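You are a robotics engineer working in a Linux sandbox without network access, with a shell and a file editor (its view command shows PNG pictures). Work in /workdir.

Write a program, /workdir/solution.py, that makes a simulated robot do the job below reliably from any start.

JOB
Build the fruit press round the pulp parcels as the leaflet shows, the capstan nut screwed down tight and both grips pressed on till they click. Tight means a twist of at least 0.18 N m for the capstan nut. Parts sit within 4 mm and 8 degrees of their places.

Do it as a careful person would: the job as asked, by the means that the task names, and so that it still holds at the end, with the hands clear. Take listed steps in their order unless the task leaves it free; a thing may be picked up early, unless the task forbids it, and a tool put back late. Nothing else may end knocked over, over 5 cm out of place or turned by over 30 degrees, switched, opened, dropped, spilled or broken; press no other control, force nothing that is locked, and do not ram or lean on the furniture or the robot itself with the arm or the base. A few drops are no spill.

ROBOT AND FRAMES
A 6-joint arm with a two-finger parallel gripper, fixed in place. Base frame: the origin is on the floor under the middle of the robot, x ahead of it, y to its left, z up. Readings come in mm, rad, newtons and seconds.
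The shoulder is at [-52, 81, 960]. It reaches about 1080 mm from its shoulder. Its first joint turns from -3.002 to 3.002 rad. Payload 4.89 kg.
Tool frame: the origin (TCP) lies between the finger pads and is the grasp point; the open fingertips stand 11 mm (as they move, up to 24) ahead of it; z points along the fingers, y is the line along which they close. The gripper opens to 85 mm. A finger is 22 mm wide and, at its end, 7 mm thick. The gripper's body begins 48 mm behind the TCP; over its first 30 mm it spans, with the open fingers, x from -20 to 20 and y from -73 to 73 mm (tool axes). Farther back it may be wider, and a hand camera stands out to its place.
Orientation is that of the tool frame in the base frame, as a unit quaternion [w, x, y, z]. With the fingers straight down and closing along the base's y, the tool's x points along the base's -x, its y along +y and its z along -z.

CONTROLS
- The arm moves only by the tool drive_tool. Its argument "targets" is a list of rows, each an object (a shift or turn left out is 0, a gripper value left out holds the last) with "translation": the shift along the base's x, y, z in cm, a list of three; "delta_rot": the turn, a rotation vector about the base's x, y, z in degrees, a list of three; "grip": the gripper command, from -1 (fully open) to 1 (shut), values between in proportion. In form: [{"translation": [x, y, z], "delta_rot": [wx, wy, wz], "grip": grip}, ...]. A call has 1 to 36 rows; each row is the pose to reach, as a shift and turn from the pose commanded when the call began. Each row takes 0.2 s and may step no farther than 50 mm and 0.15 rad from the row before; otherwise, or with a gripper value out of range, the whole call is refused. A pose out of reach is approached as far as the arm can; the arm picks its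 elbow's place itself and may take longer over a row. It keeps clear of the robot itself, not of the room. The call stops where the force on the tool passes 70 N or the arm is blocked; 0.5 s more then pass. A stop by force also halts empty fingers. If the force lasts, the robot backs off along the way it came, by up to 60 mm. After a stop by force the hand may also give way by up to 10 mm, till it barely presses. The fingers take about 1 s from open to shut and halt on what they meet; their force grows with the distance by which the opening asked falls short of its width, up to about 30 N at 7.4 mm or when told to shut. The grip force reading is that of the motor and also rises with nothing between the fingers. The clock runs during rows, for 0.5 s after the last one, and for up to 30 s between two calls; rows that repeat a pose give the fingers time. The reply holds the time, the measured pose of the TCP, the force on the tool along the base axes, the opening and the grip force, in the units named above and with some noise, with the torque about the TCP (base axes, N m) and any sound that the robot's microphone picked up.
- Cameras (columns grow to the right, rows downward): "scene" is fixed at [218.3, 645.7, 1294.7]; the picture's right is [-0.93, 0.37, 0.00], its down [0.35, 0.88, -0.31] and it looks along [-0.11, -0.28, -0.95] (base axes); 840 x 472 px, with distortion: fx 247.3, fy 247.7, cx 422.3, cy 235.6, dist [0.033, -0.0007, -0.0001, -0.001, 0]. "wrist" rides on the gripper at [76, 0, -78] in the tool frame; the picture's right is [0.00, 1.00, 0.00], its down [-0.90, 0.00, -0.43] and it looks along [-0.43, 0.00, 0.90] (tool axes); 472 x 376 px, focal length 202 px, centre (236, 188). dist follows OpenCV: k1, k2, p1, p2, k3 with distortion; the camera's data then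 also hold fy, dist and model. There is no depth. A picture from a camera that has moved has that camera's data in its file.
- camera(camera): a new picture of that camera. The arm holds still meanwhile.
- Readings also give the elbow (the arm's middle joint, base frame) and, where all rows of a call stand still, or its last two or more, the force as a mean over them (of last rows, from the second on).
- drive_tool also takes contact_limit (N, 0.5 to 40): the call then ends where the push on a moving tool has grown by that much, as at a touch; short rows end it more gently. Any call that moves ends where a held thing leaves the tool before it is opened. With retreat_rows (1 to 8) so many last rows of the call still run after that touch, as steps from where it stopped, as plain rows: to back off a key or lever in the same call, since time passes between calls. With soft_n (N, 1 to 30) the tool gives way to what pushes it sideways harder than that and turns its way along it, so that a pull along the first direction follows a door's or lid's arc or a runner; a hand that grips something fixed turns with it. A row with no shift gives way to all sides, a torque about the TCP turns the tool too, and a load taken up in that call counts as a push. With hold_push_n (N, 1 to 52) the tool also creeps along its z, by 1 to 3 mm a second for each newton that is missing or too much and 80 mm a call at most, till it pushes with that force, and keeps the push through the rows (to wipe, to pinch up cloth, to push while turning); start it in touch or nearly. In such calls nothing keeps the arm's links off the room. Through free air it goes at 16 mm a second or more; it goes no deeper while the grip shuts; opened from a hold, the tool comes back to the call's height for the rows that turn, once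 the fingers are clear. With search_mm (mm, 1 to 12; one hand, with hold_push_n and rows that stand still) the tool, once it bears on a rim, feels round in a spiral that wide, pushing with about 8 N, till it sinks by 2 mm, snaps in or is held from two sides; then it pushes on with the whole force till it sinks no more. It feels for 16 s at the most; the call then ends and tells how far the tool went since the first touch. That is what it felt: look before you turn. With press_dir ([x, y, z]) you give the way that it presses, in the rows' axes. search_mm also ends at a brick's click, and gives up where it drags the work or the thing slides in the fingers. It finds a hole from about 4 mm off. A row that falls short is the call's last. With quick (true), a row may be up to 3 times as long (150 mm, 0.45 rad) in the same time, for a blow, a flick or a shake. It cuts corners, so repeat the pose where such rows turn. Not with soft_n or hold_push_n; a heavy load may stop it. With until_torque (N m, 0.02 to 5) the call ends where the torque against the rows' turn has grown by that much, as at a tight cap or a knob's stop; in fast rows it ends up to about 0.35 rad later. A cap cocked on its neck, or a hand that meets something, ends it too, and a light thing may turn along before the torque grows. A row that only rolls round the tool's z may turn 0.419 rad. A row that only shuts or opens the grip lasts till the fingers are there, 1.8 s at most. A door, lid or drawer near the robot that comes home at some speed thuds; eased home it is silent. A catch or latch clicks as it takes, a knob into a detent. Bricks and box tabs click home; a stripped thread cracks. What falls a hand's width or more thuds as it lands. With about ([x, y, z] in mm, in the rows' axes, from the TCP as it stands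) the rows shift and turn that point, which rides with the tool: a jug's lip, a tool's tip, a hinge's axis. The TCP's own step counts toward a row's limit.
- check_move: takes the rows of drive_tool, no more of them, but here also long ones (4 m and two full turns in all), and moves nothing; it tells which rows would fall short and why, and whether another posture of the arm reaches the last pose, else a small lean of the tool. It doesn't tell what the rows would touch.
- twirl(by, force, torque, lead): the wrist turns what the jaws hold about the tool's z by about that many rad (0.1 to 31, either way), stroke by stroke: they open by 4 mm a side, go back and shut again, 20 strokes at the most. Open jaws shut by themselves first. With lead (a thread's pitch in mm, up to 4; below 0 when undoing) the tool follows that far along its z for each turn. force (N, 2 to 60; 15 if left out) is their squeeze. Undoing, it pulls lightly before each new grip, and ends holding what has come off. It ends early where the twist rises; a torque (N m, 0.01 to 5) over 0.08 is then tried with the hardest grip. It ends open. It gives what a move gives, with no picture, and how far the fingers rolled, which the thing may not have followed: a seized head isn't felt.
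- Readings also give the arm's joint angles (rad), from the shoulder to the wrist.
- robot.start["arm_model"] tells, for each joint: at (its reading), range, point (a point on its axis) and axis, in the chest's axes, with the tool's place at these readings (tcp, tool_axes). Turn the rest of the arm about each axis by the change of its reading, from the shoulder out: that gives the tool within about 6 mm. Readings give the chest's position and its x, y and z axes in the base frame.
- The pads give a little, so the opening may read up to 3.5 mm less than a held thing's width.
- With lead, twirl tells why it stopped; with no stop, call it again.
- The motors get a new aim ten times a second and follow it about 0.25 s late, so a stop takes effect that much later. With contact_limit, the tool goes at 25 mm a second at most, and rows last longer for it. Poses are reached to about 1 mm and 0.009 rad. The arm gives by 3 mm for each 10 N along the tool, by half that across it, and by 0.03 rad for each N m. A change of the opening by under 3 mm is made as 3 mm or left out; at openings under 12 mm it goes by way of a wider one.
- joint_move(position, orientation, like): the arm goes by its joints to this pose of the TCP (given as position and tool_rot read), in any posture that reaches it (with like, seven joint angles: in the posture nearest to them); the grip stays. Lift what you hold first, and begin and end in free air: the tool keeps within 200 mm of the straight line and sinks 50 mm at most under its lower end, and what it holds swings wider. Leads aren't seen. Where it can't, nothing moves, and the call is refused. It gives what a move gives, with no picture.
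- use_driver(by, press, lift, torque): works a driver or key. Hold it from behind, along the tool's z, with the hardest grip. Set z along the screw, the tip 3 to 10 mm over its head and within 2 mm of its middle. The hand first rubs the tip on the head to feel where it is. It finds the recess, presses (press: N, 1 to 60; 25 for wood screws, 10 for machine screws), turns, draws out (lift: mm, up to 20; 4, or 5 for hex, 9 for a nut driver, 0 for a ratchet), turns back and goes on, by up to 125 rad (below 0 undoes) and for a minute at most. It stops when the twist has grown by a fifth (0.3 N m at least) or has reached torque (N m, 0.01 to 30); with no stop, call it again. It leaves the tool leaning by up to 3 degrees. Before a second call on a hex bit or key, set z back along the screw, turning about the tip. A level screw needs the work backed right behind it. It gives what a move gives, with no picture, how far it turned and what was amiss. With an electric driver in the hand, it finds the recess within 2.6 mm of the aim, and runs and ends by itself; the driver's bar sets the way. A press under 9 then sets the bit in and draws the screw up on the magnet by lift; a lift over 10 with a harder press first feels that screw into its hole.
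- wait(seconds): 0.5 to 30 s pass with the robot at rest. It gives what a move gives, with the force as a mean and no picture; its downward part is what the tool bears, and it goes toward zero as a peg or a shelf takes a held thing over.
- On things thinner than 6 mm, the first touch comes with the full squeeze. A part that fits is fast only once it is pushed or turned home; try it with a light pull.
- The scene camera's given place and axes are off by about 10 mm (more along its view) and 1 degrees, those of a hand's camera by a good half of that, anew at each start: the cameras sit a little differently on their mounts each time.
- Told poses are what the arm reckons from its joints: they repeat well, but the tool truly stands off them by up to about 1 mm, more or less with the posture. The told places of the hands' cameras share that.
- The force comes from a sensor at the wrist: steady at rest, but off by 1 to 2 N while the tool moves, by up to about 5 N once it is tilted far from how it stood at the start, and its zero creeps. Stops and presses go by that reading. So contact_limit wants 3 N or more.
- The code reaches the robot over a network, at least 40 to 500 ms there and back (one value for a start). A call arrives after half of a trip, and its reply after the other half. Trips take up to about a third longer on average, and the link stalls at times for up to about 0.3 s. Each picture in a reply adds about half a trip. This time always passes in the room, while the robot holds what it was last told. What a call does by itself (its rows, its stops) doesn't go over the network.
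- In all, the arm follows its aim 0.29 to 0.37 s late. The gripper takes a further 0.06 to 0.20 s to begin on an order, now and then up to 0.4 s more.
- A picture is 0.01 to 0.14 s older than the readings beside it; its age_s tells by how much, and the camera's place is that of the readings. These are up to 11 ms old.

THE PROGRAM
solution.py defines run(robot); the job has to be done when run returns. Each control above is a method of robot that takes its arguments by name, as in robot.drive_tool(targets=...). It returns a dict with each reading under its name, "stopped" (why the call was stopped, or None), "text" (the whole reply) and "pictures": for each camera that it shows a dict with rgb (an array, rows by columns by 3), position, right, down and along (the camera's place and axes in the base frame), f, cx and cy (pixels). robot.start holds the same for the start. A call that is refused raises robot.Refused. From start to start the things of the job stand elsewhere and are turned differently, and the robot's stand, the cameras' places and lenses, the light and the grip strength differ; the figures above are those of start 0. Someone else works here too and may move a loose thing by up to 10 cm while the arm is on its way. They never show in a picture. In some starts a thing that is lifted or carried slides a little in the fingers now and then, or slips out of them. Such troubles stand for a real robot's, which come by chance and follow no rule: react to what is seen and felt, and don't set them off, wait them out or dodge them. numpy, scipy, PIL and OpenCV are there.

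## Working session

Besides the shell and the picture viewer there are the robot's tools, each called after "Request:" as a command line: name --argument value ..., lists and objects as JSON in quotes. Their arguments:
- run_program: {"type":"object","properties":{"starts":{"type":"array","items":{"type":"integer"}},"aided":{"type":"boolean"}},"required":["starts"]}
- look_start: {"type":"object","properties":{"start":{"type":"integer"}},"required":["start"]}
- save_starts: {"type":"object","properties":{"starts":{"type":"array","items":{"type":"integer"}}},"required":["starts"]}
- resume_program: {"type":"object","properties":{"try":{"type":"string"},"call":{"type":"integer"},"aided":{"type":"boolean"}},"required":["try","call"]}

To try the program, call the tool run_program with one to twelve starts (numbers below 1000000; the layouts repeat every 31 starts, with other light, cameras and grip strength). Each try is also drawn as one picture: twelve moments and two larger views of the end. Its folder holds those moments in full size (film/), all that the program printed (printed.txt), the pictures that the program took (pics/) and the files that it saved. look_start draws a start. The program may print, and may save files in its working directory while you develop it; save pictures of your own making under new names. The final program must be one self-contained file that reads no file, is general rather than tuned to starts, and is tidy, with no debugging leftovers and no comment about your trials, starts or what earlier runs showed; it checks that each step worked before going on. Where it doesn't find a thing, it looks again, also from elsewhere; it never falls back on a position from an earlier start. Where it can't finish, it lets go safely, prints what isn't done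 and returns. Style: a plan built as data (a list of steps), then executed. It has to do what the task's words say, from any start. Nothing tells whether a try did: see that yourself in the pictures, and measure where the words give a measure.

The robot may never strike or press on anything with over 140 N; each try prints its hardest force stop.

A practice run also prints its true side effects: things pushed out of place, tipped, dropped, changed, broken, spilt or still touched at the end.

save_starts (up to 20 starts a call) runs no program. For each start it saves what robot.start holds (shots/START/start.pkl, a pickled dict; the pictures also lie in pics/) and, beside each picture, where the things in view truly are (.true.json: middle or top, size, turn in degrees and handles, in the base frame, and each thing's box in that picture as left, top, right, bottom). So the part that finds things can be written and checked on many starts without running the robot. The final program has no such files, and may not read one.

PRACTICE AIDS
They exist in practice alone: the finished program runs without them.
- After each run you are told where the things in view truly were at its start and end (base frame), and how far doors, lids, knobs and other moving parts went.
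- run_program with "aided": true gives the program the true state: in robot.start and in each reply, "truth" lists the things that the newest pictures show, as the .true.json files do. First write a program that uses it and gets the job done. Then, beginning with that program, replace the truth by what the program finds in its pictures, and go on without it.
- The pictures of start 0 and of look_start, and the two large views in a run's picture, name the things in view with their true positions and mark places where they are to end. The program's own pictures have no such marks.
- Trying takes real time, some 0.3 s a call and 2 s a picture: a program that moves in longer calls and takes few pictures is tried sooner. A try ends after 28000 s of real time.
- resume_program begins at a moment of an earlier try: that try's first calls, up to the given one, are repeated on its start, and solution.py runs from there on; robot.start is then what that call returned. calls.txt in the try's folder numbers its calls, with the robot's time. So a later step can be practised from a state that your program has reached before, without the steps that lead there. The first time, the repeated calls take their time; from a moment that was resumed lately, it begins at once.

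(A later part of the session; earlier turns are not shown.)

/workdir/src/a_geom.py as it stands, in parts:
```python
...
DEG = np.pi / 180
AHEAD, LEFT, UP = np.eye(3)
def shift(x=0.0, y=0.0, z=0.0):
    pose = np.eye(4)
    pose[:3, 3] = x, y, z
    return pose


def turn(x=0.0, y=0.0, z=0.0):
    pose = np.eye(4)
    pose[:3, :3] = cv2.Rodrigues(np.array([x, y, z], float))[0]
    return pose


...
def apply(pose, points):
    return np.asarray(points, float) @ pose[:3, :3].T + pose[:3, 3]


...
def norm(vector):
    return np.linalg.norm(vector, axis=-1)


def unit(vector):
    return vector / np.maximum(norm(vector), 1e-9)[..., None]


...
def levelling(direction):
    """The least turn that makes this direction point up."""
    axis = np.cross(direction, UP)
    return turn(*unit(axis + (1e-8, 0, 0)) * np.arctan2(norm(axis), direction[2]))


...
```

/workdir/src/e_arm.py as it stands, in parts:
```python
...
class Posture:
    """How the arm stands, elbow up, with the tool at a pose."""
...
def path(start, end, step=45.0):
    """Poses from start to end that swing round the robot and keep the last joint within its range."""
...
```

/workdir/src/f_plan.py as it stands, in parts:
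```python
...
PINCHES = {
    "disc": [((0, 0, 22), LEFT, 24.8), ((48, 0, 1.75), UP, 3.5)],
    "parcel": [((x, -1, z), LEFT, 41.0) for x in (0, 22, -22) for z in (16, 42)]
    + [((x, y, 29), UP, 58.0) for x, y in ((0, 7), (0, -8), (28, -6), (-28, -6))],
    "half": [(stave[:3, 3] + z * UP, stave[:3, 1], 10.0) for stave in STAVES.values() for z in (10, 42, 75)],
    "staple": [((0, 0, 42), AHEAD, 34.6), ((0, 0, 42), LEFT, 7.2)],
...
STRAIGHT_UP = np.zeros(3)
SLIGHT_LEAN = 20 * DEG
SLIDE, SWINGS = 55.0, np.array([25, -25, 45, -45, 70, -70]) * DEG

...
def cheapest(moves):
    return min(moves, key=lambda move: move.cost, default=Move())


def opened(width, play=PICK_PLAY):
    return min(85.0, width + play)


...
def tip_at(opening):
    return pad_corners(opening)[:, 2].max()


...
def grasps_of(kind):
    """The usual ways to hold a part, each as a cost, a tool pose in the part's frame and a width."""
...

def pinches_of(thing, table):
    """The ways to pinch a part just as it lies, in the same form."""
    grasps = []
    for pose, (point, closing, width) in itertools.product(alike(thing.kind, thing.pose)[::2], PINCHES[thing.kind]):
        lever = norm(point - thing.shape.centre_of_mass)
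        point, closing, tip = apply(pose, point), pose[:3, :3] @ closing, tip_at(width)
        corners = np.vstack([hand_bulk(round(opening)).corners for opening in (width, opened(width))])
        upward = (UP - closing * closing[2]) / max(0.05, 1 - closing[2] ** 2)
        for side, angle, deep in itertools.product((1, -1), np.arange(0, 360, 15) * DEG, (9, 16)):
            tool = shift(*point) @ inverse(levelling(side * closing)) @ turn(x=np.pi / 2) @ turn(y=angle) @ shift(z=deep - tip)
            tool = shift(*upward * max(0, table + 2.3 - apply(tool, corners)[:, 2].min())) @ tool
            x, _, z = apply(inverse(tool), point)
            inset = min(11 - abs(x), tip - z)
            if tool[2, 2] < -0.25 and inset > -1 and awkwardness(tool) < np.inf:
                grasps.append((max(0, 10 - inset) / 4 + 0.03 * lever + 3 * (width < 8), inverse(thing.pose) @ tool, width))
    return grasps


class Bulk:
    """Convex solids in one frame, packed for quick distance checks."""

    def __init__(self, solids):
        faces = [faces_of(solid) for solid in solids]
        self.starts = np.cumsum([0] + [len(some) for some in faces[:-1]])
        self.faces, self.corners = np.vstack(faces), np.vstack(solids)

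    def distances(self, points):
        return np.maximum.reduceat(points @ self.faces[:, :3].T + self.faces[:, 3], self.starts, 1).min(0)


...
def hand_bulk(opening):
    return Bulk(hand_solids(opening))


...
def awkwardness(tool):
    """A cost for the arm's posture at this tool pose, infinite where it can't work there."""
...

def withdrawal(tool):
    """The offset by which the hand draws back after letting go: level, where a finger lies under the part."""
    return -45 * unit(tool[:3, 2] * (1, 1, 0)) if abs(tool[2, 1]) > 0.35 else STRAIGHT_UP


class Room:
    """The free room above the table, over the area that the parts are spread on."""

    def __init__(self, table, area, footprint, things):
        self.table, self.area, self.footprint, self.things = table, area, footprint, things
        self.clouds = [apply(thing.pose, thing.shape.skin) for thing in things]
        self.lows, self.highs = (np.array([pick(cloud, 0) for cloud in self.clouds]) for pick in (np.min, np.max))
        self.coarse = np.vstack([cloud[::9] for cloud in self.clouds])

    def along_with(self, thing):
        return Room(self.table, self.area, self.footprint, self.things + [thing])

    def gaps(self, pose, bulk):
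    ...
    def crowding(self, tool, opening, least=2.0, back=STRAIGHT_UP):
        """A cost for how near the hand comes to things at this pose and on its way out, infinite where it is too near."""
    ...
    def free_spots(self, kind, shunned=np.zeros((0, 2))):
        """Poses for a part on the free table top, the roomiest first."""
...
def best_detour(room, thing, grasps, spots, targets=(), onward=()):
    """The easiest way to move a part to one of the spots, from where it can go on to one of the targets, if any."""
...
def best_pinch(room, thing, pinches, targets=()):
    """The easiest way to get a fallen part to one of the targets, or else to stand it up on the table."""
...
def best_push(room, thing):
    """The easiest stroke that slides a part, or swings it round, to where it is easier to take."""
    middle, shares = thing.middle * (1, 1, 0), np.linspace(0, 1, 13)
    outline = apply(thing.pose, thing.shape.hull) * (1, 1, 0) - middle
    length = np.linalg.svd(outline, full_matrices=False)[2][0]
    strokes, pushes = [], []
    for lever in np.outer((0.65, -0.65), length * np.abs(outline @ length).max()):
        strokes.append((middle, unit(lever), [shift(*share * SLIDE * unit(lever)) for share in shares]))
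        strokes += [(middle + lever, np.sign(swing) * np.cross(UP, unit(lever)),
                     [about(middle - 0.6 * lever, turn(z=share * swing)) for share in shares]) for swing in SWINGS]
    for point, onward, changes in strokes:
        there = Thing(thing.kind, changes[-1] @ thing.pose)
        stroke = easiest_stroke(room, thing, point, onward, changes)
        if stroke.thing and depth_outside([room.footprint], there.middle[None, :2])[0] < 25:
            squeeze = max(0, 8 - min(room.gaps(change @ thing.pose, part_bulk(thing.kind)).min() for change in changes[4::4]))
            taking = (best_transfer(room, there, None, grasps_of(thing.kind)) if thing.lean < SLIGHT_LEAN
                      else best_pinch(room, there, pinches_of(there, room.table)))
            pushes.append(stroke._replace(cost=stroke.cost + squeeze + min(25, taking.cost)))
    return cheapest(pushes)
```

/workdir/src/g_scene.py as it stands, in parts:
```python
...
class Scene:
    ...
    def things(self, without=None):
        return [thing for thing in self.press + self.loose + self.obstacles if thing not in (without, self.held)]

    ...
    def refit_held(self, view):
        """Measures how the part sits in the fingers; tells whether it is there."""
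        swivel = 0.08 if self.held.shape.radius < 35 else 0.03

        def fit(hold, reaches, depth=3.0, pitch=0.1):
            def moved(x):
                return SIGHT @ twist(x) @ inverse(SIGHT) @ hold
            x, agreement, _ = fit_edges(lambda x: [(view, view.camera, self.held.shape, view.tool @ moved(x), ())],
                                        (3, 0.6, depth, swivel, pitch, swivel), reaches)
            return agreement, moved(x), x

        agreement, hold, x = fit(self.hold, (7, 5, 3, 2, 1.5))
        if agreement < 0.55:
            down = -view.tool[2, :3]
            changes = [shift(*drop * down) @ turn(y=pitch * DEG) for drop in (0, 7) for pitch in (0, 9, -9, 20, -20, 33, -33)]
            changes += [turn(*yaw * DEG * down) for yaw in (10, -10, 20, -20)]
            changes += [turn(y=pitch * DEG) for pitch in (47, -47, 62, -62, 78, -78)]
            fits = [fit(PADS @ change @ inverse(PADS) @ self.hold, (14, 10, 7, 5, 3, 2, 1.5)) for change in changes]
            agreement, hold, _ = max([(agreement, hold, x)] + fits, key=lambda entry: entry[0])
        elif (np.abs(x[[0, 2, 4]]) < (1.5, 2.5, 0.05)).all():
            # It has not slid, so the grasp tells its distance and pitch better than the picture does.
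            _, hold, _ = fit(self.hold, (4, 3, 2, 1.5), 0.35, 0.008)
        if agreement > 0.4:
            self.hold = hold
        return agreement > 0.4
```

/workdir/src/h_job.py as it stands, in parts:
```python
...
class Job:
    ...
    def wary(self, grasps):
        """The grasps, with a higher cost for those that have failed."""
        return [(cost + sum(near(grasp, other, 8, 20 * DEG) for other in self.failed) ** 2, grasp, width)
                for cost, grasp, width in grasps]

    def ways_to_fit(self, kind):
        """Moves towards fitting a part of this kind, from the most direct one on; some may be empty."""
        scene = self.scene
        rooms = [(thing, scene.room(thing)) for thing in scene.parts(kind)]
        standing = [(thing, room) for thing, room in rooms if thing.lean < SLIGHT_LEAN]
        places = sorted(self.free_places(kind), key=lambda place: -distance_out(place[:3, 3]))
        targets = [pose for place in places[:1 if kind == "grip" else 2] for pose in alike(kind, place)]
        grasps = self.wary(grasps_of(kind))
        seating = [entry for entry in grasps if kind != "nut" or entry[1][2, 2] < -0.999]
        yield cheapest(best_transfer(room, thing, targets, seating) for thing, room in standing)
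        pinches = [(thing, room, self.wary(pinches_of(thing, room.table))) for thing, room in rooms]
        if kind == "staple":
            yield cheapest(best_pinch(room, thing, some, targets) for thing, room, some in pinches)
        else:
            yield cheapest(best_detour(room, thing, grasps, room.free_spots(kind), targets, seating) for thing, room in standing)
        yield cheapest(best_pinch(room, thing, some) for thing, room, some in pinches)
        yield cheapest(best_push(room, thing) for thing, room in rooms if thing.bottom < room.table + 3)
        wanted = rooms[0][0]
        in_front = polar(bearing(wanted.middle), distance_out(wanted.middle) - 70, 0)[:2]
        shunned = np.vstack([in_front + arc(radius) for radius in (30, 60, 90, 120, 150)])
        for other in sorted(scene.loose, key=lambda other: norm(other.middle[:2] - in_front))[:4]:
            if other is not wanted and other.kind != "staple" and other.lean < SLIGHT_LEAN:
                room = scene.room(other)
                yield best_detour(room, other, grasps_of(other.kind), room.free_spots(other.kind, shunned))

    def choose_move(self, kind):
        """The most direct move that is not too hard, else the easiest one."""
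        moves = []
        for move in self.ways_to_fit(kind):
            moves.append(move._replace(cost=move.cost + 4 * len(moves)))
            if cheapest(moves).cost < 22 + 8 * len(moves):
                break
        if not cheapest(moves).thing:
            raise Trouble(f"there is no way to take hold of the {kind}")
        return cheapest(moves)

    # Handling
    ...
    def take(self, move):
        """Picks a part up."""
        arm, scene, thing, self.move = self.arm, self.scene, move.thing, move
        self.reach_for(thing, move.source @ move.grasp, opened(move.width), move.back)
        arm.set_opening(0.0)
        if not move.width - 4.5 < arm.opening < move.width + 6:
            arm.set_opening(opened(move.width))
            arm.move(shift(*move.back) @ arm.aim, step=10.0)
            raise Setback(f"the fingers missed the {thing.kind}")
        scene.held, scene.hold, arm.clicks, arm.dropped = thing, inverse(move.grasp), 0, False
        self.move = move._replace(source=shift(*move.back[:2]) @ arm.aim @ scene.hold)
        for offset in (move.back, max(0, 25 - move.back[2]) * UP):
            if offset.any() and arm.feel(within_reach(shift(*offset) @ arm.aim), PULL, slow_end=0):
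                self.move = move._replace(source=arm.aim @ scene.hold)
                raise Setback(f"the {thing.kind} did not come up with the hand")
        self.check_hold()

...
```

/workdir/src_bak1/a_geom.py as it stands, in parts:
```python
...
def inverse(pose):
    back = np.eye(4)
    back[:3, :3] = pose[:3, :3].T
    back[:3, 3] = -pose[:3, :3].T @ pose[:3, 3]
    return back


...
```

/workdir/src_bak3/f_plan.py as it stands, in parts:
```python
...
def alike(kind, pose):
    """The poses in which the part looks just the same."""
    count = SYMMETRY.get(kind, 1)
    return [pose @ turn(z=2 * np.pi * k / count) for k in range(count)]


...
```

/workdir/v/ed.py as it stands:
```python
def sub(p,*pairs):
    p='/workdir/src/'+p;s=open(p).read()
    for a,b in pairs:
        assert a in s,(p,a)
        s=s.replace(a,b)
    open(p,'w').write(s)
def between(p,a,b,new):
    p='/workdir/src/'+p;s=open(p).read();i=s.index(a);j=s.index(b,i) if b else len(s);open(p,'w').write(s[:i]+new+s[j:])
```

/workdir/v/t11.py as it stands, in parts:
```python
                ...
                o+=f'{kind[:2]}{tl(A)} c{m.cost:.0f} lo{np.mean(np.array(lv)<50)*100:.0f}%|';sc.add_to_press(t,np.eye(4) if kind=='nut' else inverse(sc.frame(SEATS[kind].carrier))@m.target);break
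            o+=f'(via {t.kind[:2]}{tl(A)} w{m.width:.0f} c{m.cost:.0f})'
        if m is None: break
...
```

```bash
cd /workdir && python3 - <<'E'
import sys; sys.path.insert(0,'v')
from ed import *
between('f_plan.py','def pinches_of(','class Bulk:','''def pinches_of(thing, table, slants=(0,)):
    """The ways to pinch a part just as it lies, in the same form; the closing direction may slant by some degrees."""
    grasps, skin = [], apply(thing.pose, thing.shape.skin)
    for pose, (point, closing, width), slant in itertools.product(alike(thing.kind, thing.pose)[::2], PINCHES[thing.kind], slants):
        cost = 0.03 * norm(point - thing.shape.centre_of_mass) + 3 * (width < 8) + abs(slant) / 6
        point, closing, tip = apply(pose, point), pose[:3, :3] @ closing, tip_at(width)
        if slant and abs(closing[2]) > 0.5:
            continue
        closing = apply(turn(*slant * DEG * unit(np.cross(closing, UP))), closing)
        corners = np.vstack([hand_bulk(round(opening)).corners for opening in (width, opened(width))])
        upward = (UP - closing * closing[2]) / max(0.05, 1 - closing[2] ** 2)
        for side, angle, deep in itertools.product((1, -1), np.arange(0, 360, 15) * DEG, (9, 16)):
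            tool = shift(*point) @ inverse(levelling(side * closing)) @ turn(x=np.pi / 2) @ turn(y=angle) @ shift(z=deep - tip)
            tool = shift(*upward * max(0, table + 2.3 - apply(tool, corners)[:, 2].min())) @ tool
            x, _, z = apply(inverse(tool), point)
            inset = min(11 - abs(x), tip - z)
            if tool[2, 2] < -0.25 and inset > -1 and awkwardness(tool) < np.inf:
                x, y, z = apply(inverse(tool), skin).T
                between = y[(np.abs(x) < 11) & (z < tip) & (z > tip - 38) & (np.abs(y) < width / 2 + 15)]
                low, high = (between.min(), between.max()) if slant and len(between) else (-width / 2, width / 2)
                grasps.append((cost + max(0, 10 - inset) / 4, inverse(thing.pose) @ tool @ shift(y=(low + high) / 2), high - low))
    return [entry for entry in grasps if entry[2] <= 80]


''')
between('f_plan.py','def withdrawal(','class Room:','''def withdrawal(tool):
    """The offset by which the hand draws back after letting go: level, where a finger lies under the part."""
    slant = abs(tool[2, 1])
    return STRAIGHT_UP if slant < 0.12 else -45 * unit(tool[:3, 2] * (1, 1, slant < 0.6))


''')
sub('f_plan.py',('SLIGHT_LEAN = 20 * DEG\n','SLIGHT_LEAN, SLANTS = 20 * DEG, (10, -10, 20, -20, 30, -30)\n'),
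('''    def along_with(self, thing):
        return Room(self.table, self.area, self.footprint, self.things + [thing])
''','''    def only(self, things):
        return Room(self.table, self.area, self.footprint, things)

    def along_with(self, thing):
        return self.only(self.things + [thing])
'''),
('''else best_pinch(room, there, pinches_of(there, room.table)))''','''else best_pinch(room, there, pinches_of(there, room.table)))'''))
between('h_job.py','        yield cheapest(best_pinch(room, thing, some) for','    def choose_move(','''        yield cheapest(best_pinch(room, thing, some) for thing, room, some in pinches)
        slanted = [(thing, room, self.wary(pinches_of(thing, room.table, SLANTS))) for thing, room in rooms]
        yield cheapest(best_pinch(room, thing, some) for thing, room, some in slanted)
        yield cheapest(self.best_clearing(thing, some + more) for (thing, _, some), (_, _, more) in zip(pinches, slanted))
        yield cheapest(best_push(room, thing) for thing, room in rooms if thing.bottom < room.table + 3)

    def best_clearing(self, wanted, pinches):
        """The easiest way to move aside a part that keeps the hand from the wanted one."""
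        scene = self.scene
        others = [other for other in scene.loose if other is not wanted and other.kind != "staple" and other.lean < SLIGHT_LEAN]
        bare = scene.room().only([thing for thing in scene.things(wanted) if thing not in others])
        move, moves = best_pinch(bare, wanted, pinches), []
        for other in others if move.thing else ():
            tool, opening, room = move.source @ move.grasp, opened(move.width), scene.room(other)
            if room.only([other]).crowding(tool, opening, back=move.back) == np.inf:
                arm = [np.linspace(start, end, 9) for start, end, _ in Posture(tool).links]
                shunned = np.vstack(arm + [apply(tool, hand_bulk(round(opening)).corners)])[:, :2]
                moves.append(best_detour(room, other, grasps_of(other.kind), room.free_spots(other.kind, shunned)))
        return cheapest(moves)

''')
sub('h_job.py',('''        if not move.width - 4.5 < arm.opening < move.width + 6:''','''        if not 0.6 * move.width - 2.5 < arm.opening < move.width + 6:'''),
('''        self.move = move._replace(source=shift(*move.back[:2]) @ arm.aim @ scene.hold)
''','''        move = move._replace(width=min(move.width, arm.opening + 3.5))
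        self.move = move._replace(source=shift(*move.back[:2]) @ arm.aim @ scene.hold)
'''),
('''            moves.append(move._replace(cost=move.cost + 4 * len(moves)))
            if cheapest(moves).cost < 22 + 8 * len(moves):''','''            moves.append(move._replace(cost=move.cost + 3 * len(moves)))
            if cheapest(moves).cost < 20 + 4 * len(moves):'''))
sub('g_scene.py',('''            changes += [turn(y=pitch * DEG) for pitch in (47''','''            changes += [turn(*slant * DEG * unit(np.cross(LEFT, down))) for slant in SLANTS]
            changes += [turn(y=pitch * DEG) for pitch in (47'''))
E
sed -i "s/o+=f'(via {t.kind\[:2\]}{tl(A)} w{m.width:.0f} c{m.cost:.0f})'/o+=f'(via {t.kind[:2]}{tl(A)} sl{np.degrees(np.arcsin(abs(A[2,1]))):.0f} w{m.width:.0f} c{m.cost:.0f})'/" v/t11.py
cd v; export OMP_NUM_THREADS=1; timeout 450 python3 t11.py 3 14 0 & timeout 450 python3 t11.py 21 5 20 > o2; wait; cat o2
```

```text
3 di+46 c4 lo29%|pa+14 c5 lo18%|(via pa-37 sl20 w45 c20)pa+14 c5 lo41%|ha+38 c4 lo44%|ha+38 c4 lo47%|st+14 c2 lo3%|st+0 c3 lo30%|bo+38 c9 lo7%|bo+38 c10 lo23%|bl+14 c5 lo9%|(via bl+10 sl10 w27 c16)bl+15 c5 lo42%|pl+0 c0 lo0%|nu+0 c0 lo38%|gr+0 c2 lo55%|gr+0 c2 lo68%| 17
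14 di+46 c4 lo17%|pa+14 c5 lo29%|(via ha+38 sl0 w10 c17)(via pa+40 sl10 w42 c19)pa+15 c5 lo23%|ha+38 c3 lo44%|ha+38 c4 lo9%|st+14 c3 lo67%|st+0 c3 lo47%|bo+38 c9 lo50%|bo+38 c10 lo17%|bl+14 c5 lo29%|bl+14 c5 lo29%|pl+0 c0 lo62%|nu+0 c0 lo17%|gr+0 c2 lo55%|gr+0 c2 lo65%| 18
0 di+46 c4 lo20%|pa+14 c5 lo29%|pa+14 c6 lo0%|ha+38 c4 lo57%|ha+38 c4 lo58%|st+14 c2 lo45%|st+14 c2 lo62%|bo+38 c9 lo12%|bo+38 c10 lo28%|bl+14 c5 lo50%|bl+38 c9 lo7%|pl+0 c0 lo38%|nu+0 c0 lo58%|gr+0 c2 lo52%|(via gr+46 sl0 w23 c12)gr+0 c2 lo61%| 18
21 di+46 c4 lo29%|pa+14 c5 lo0%|(via pa+30 sl10 w46 c16)pa+14 c5 lo22%|ha+38 c4 lo38%|ha+38 c4 lo62%|st+14 c3 lo78%|st+0 c3 lo58%|bo+38 c9 lo25%|bo+38 c10 lo52%|bl+14 c5 lo44%|bl+14 c5 lo24%|pl+0 c0 lo8%|nu+0 c0 lo18%|gr+0 c2 lo47%|gr+0 c2 lo60%| 16
5 di+46 c4 lo23%|pa+28 c5 lo23%|(via pa+30 sl30 w57 c20)pa+15 c5 lo35%|ha+38 c3 lo40%|ha+38 c3 lo50%|st+14 c2 lo0%|st+14 c2 lo65%|bo+38 c9 lo47%|bo-38 c11 lo7%|bl+14 c6 lo65%|bl+14 c6 lo19%|pl+14 c1 lo50%|nu+0 c0 lo60%|gr+28 c2 lo45%|gr+0 c2 lo38%| 13
20 di+46 c4 lo23%|pa+28 c5 lo9%|(via pa+22 sl10 w46 c14)(via pa-5 sl5 w41 c9)pa+28 c4 lo30%|ha+38 c3 lo47%|ha+38 c4 lo50%|st+14 c2 lo0%|st+14 c2 lo16%|bo+38 c8 lo44%|bo+38 c9 lo31%|bl+14 c6 lo9%|bl+14 c6 lo43%|pl+14 c1 lo44%|nu+0 c0 lo61%|gr-28 c2 lo59%|gr+28 c2 lo32%| 16
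```

```bash
cd /workdir && cp -r src src_bak4 && ls -la src v && wc -l src/*.py && cat build.sh
```

```text
src:
total 176
drwxr-xr-x  2 agent agent  4096 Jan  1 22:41 .
drwxr-xr-x 15 agent agent  4096 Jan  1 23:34 ..
-rw-r--r--  1 agent agent  9750 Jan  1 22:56 a_geom.py
-rw-r--r--  1 agent agent  7055 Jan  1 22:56 b_parts.py
-rw-r--r--  1 agent agent  3063 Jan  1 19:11 base.py
-rw-r--r--  1 agent agent  5767 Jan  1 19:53 c_fit.py
-rw-r--r--  1 agent agent 19013 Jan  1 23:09 d_find.py
-rw-r--r--  1 agent agent  8691 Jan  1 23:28 e_arm.py
-rw-r--r--  1 agent agent 22876 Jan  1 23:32 f_plan.py
-rw-r--r--  1 agent agent 16415 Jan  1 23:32 g_scene.py
-rw-r--r--  1 agent agent 22610 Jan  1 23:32 h_job.py
-rw-r--r--  1 agent agent  1212 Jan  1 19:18 x1.py
-rw-r--r--  1 agent agent  1503 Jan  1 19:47 x2.py
-rw-r--r--  1 agent agent   724 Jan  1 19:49 x3.py
-rw-r--r--  1 agent agent   356 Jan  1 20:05 x4.py
-rw-r--r--  1 agent agent  1110 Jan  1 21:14 x5.py
-rw-r--r--  1 agent agent  2626 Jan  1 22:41 x6.py
-rw-r--r--  1 agent agent  8255 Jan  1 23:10 z_debug.py

v:
total 16716
drwxr-xr-x  2 agent agent    4096 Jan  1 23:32 .
drwxr-xr-x 15 agent agent    4096 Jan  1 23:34 ..
-rw-r--r--  1 agent agent    1696 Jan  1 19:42 ba.py
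-rw-r--r--  1 agent agent     305 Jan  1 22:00 ed.py
-rw-r--r--  1 agent agent    2851 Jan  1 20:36 env.py
-rw-r--r--  1 agent agent     120 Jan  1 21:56 f.sh
-rw-r--r--  1 agent agent    4141 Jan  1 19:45 fit9.pkl
-rw-r--r--  1 agent agent    1717 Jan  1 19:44 fitall.py
-rw-r--r--  1 agent agent    2105 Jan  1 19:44 fitshape.py
-rw-r--r--  1 agent agent    1526 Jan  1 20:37 gen.py
-rw-r--r--  1 agent agent     721 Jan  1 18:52 lay.py
-rw-r--r--  1 agent agent     176 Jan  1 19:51 m1.npy
-rw-r--r--  1 agent agent     176 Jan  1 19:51 m11.npy
-rw-r--r--  1 agent agent     176 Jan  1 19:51 m3.npy
-rw-r--r--  1 agent agent     176 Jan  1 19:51 m4.npy
-rw-r--r--  1 agent agent     176 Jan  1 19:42 m9.npy
-rw-r--r--  1 agent agent     775 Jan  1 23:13 o1
-rw-r--r--  1 agent agent     775 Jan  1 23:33 o2
-rw-r--r--  1 agent agent    3034 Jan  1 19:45 pm.py
-rw-r--r--  1 agent agent    1965 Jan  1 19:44 poses9.pkl
-rw-r--r--  1 agent agent    8495 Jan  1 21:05 s.pkl
-rw-r--r--  1 agent agent 3703884 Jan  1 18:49 sc0.png
-rw-r--r--  1 agent agent 3622162 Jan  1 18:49 sc12.png
-rw-r--r--  1 agent agent 1341240 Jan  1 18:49 sc18.png
-rw-r--r--  1 agent agent 3523496 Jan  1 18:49 sc6.png
-rw-r--r--  1 agent agent     390 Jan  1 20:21 show.py
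-rw-r--r--  1 agent agent    1317 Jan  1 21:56 stats1.py
-rw-r--r--  1 agent agent 1586112 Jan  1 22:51 t.png
-rw-r--r--  1 agent agent  776030 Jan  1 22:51 t1.png
-rw-r--r--  1 agent agent    1819 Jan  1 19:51 t1.py
-rw-r--r--  1 agent agent    2349 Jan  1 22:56 t10.py
-rw-r--r--  1 agent agent    2394 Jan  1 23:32 t11.py
-rw-r--r--  1 agent agent    1202 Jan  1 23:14 t12.py
-rw-r--r--  1 agent agent    2718 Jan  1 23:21 t13.py
-rw-r--r--  1 agent agent     526 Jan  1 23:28 t14.py
-rw-r--r--  1 agent agent 1567204 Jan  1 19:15 t2.png
-rw-r--r--  1 agent agent    1535 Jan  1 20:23 t2.py
-rw-r--r--  1 agent agent  810212 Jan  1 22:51 t3.png
-rw-r--r--  1 agent agent     508 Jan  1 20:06 t3.py
-rw-r--r--  1 agent agent    2982 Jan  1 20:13 t4.py
-rw-r--r--  1 agent agent    1551 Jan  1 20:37 t5.py
-rw-r--r--  1 agent agent    1572 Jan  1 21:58 t6.py
-rw-r--r--  1 agent agent     337 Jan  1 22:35 t7.py
-rw-r--r--  1 agent agent     496 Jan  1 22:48 t8.py
-rw-r--r--  1 agent agent    1099 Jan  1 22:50 t9.py
-rw-r--r--  1 agent agent    2725 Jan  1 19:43 u.py
   235 src/a_geom.py
   146 src/b_parts.py
    67 src/base.py
   102 src/c_fit.py
   329 src/d_find.py
   200 src/e_arm.py
   407 src/f_plan.py
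   295 src/g_scene.py
   454 src/h_job.py
    21 src/x1.py
    24 src/x2.py
    16 src/x3.py
     8 src/x4.py
    25 src/x5.py
    45 src/x6.py
   108 src/z_debug.py
  2482 total
#!/bin/bash
# ./build.sh final | ./build.sh [STOP] [state.pkl] | EXTRA=src/x.py ./build.sh
cd /workdir; cat src/[a-h]_*.py > solution.py
if [ "$1" != final ]; then
  cat $EXTRA /dev/null src/z_debug.py >> solution.py
  echo "STOP = ${1:-None}" >> solution.py
  if [ -n "$2" ]; then python3 -c "
import pickle,sys;b=open('$2','rb').read();print('RESUME = pickle.loads(%r)'%b);print('resume at call',pickle.loads(b)['call'],file=sys.stderr)" >> solution.py; else echo "RESUME = None" >> solution.py; fi
fi
python3 -m py_compile solution.py
```

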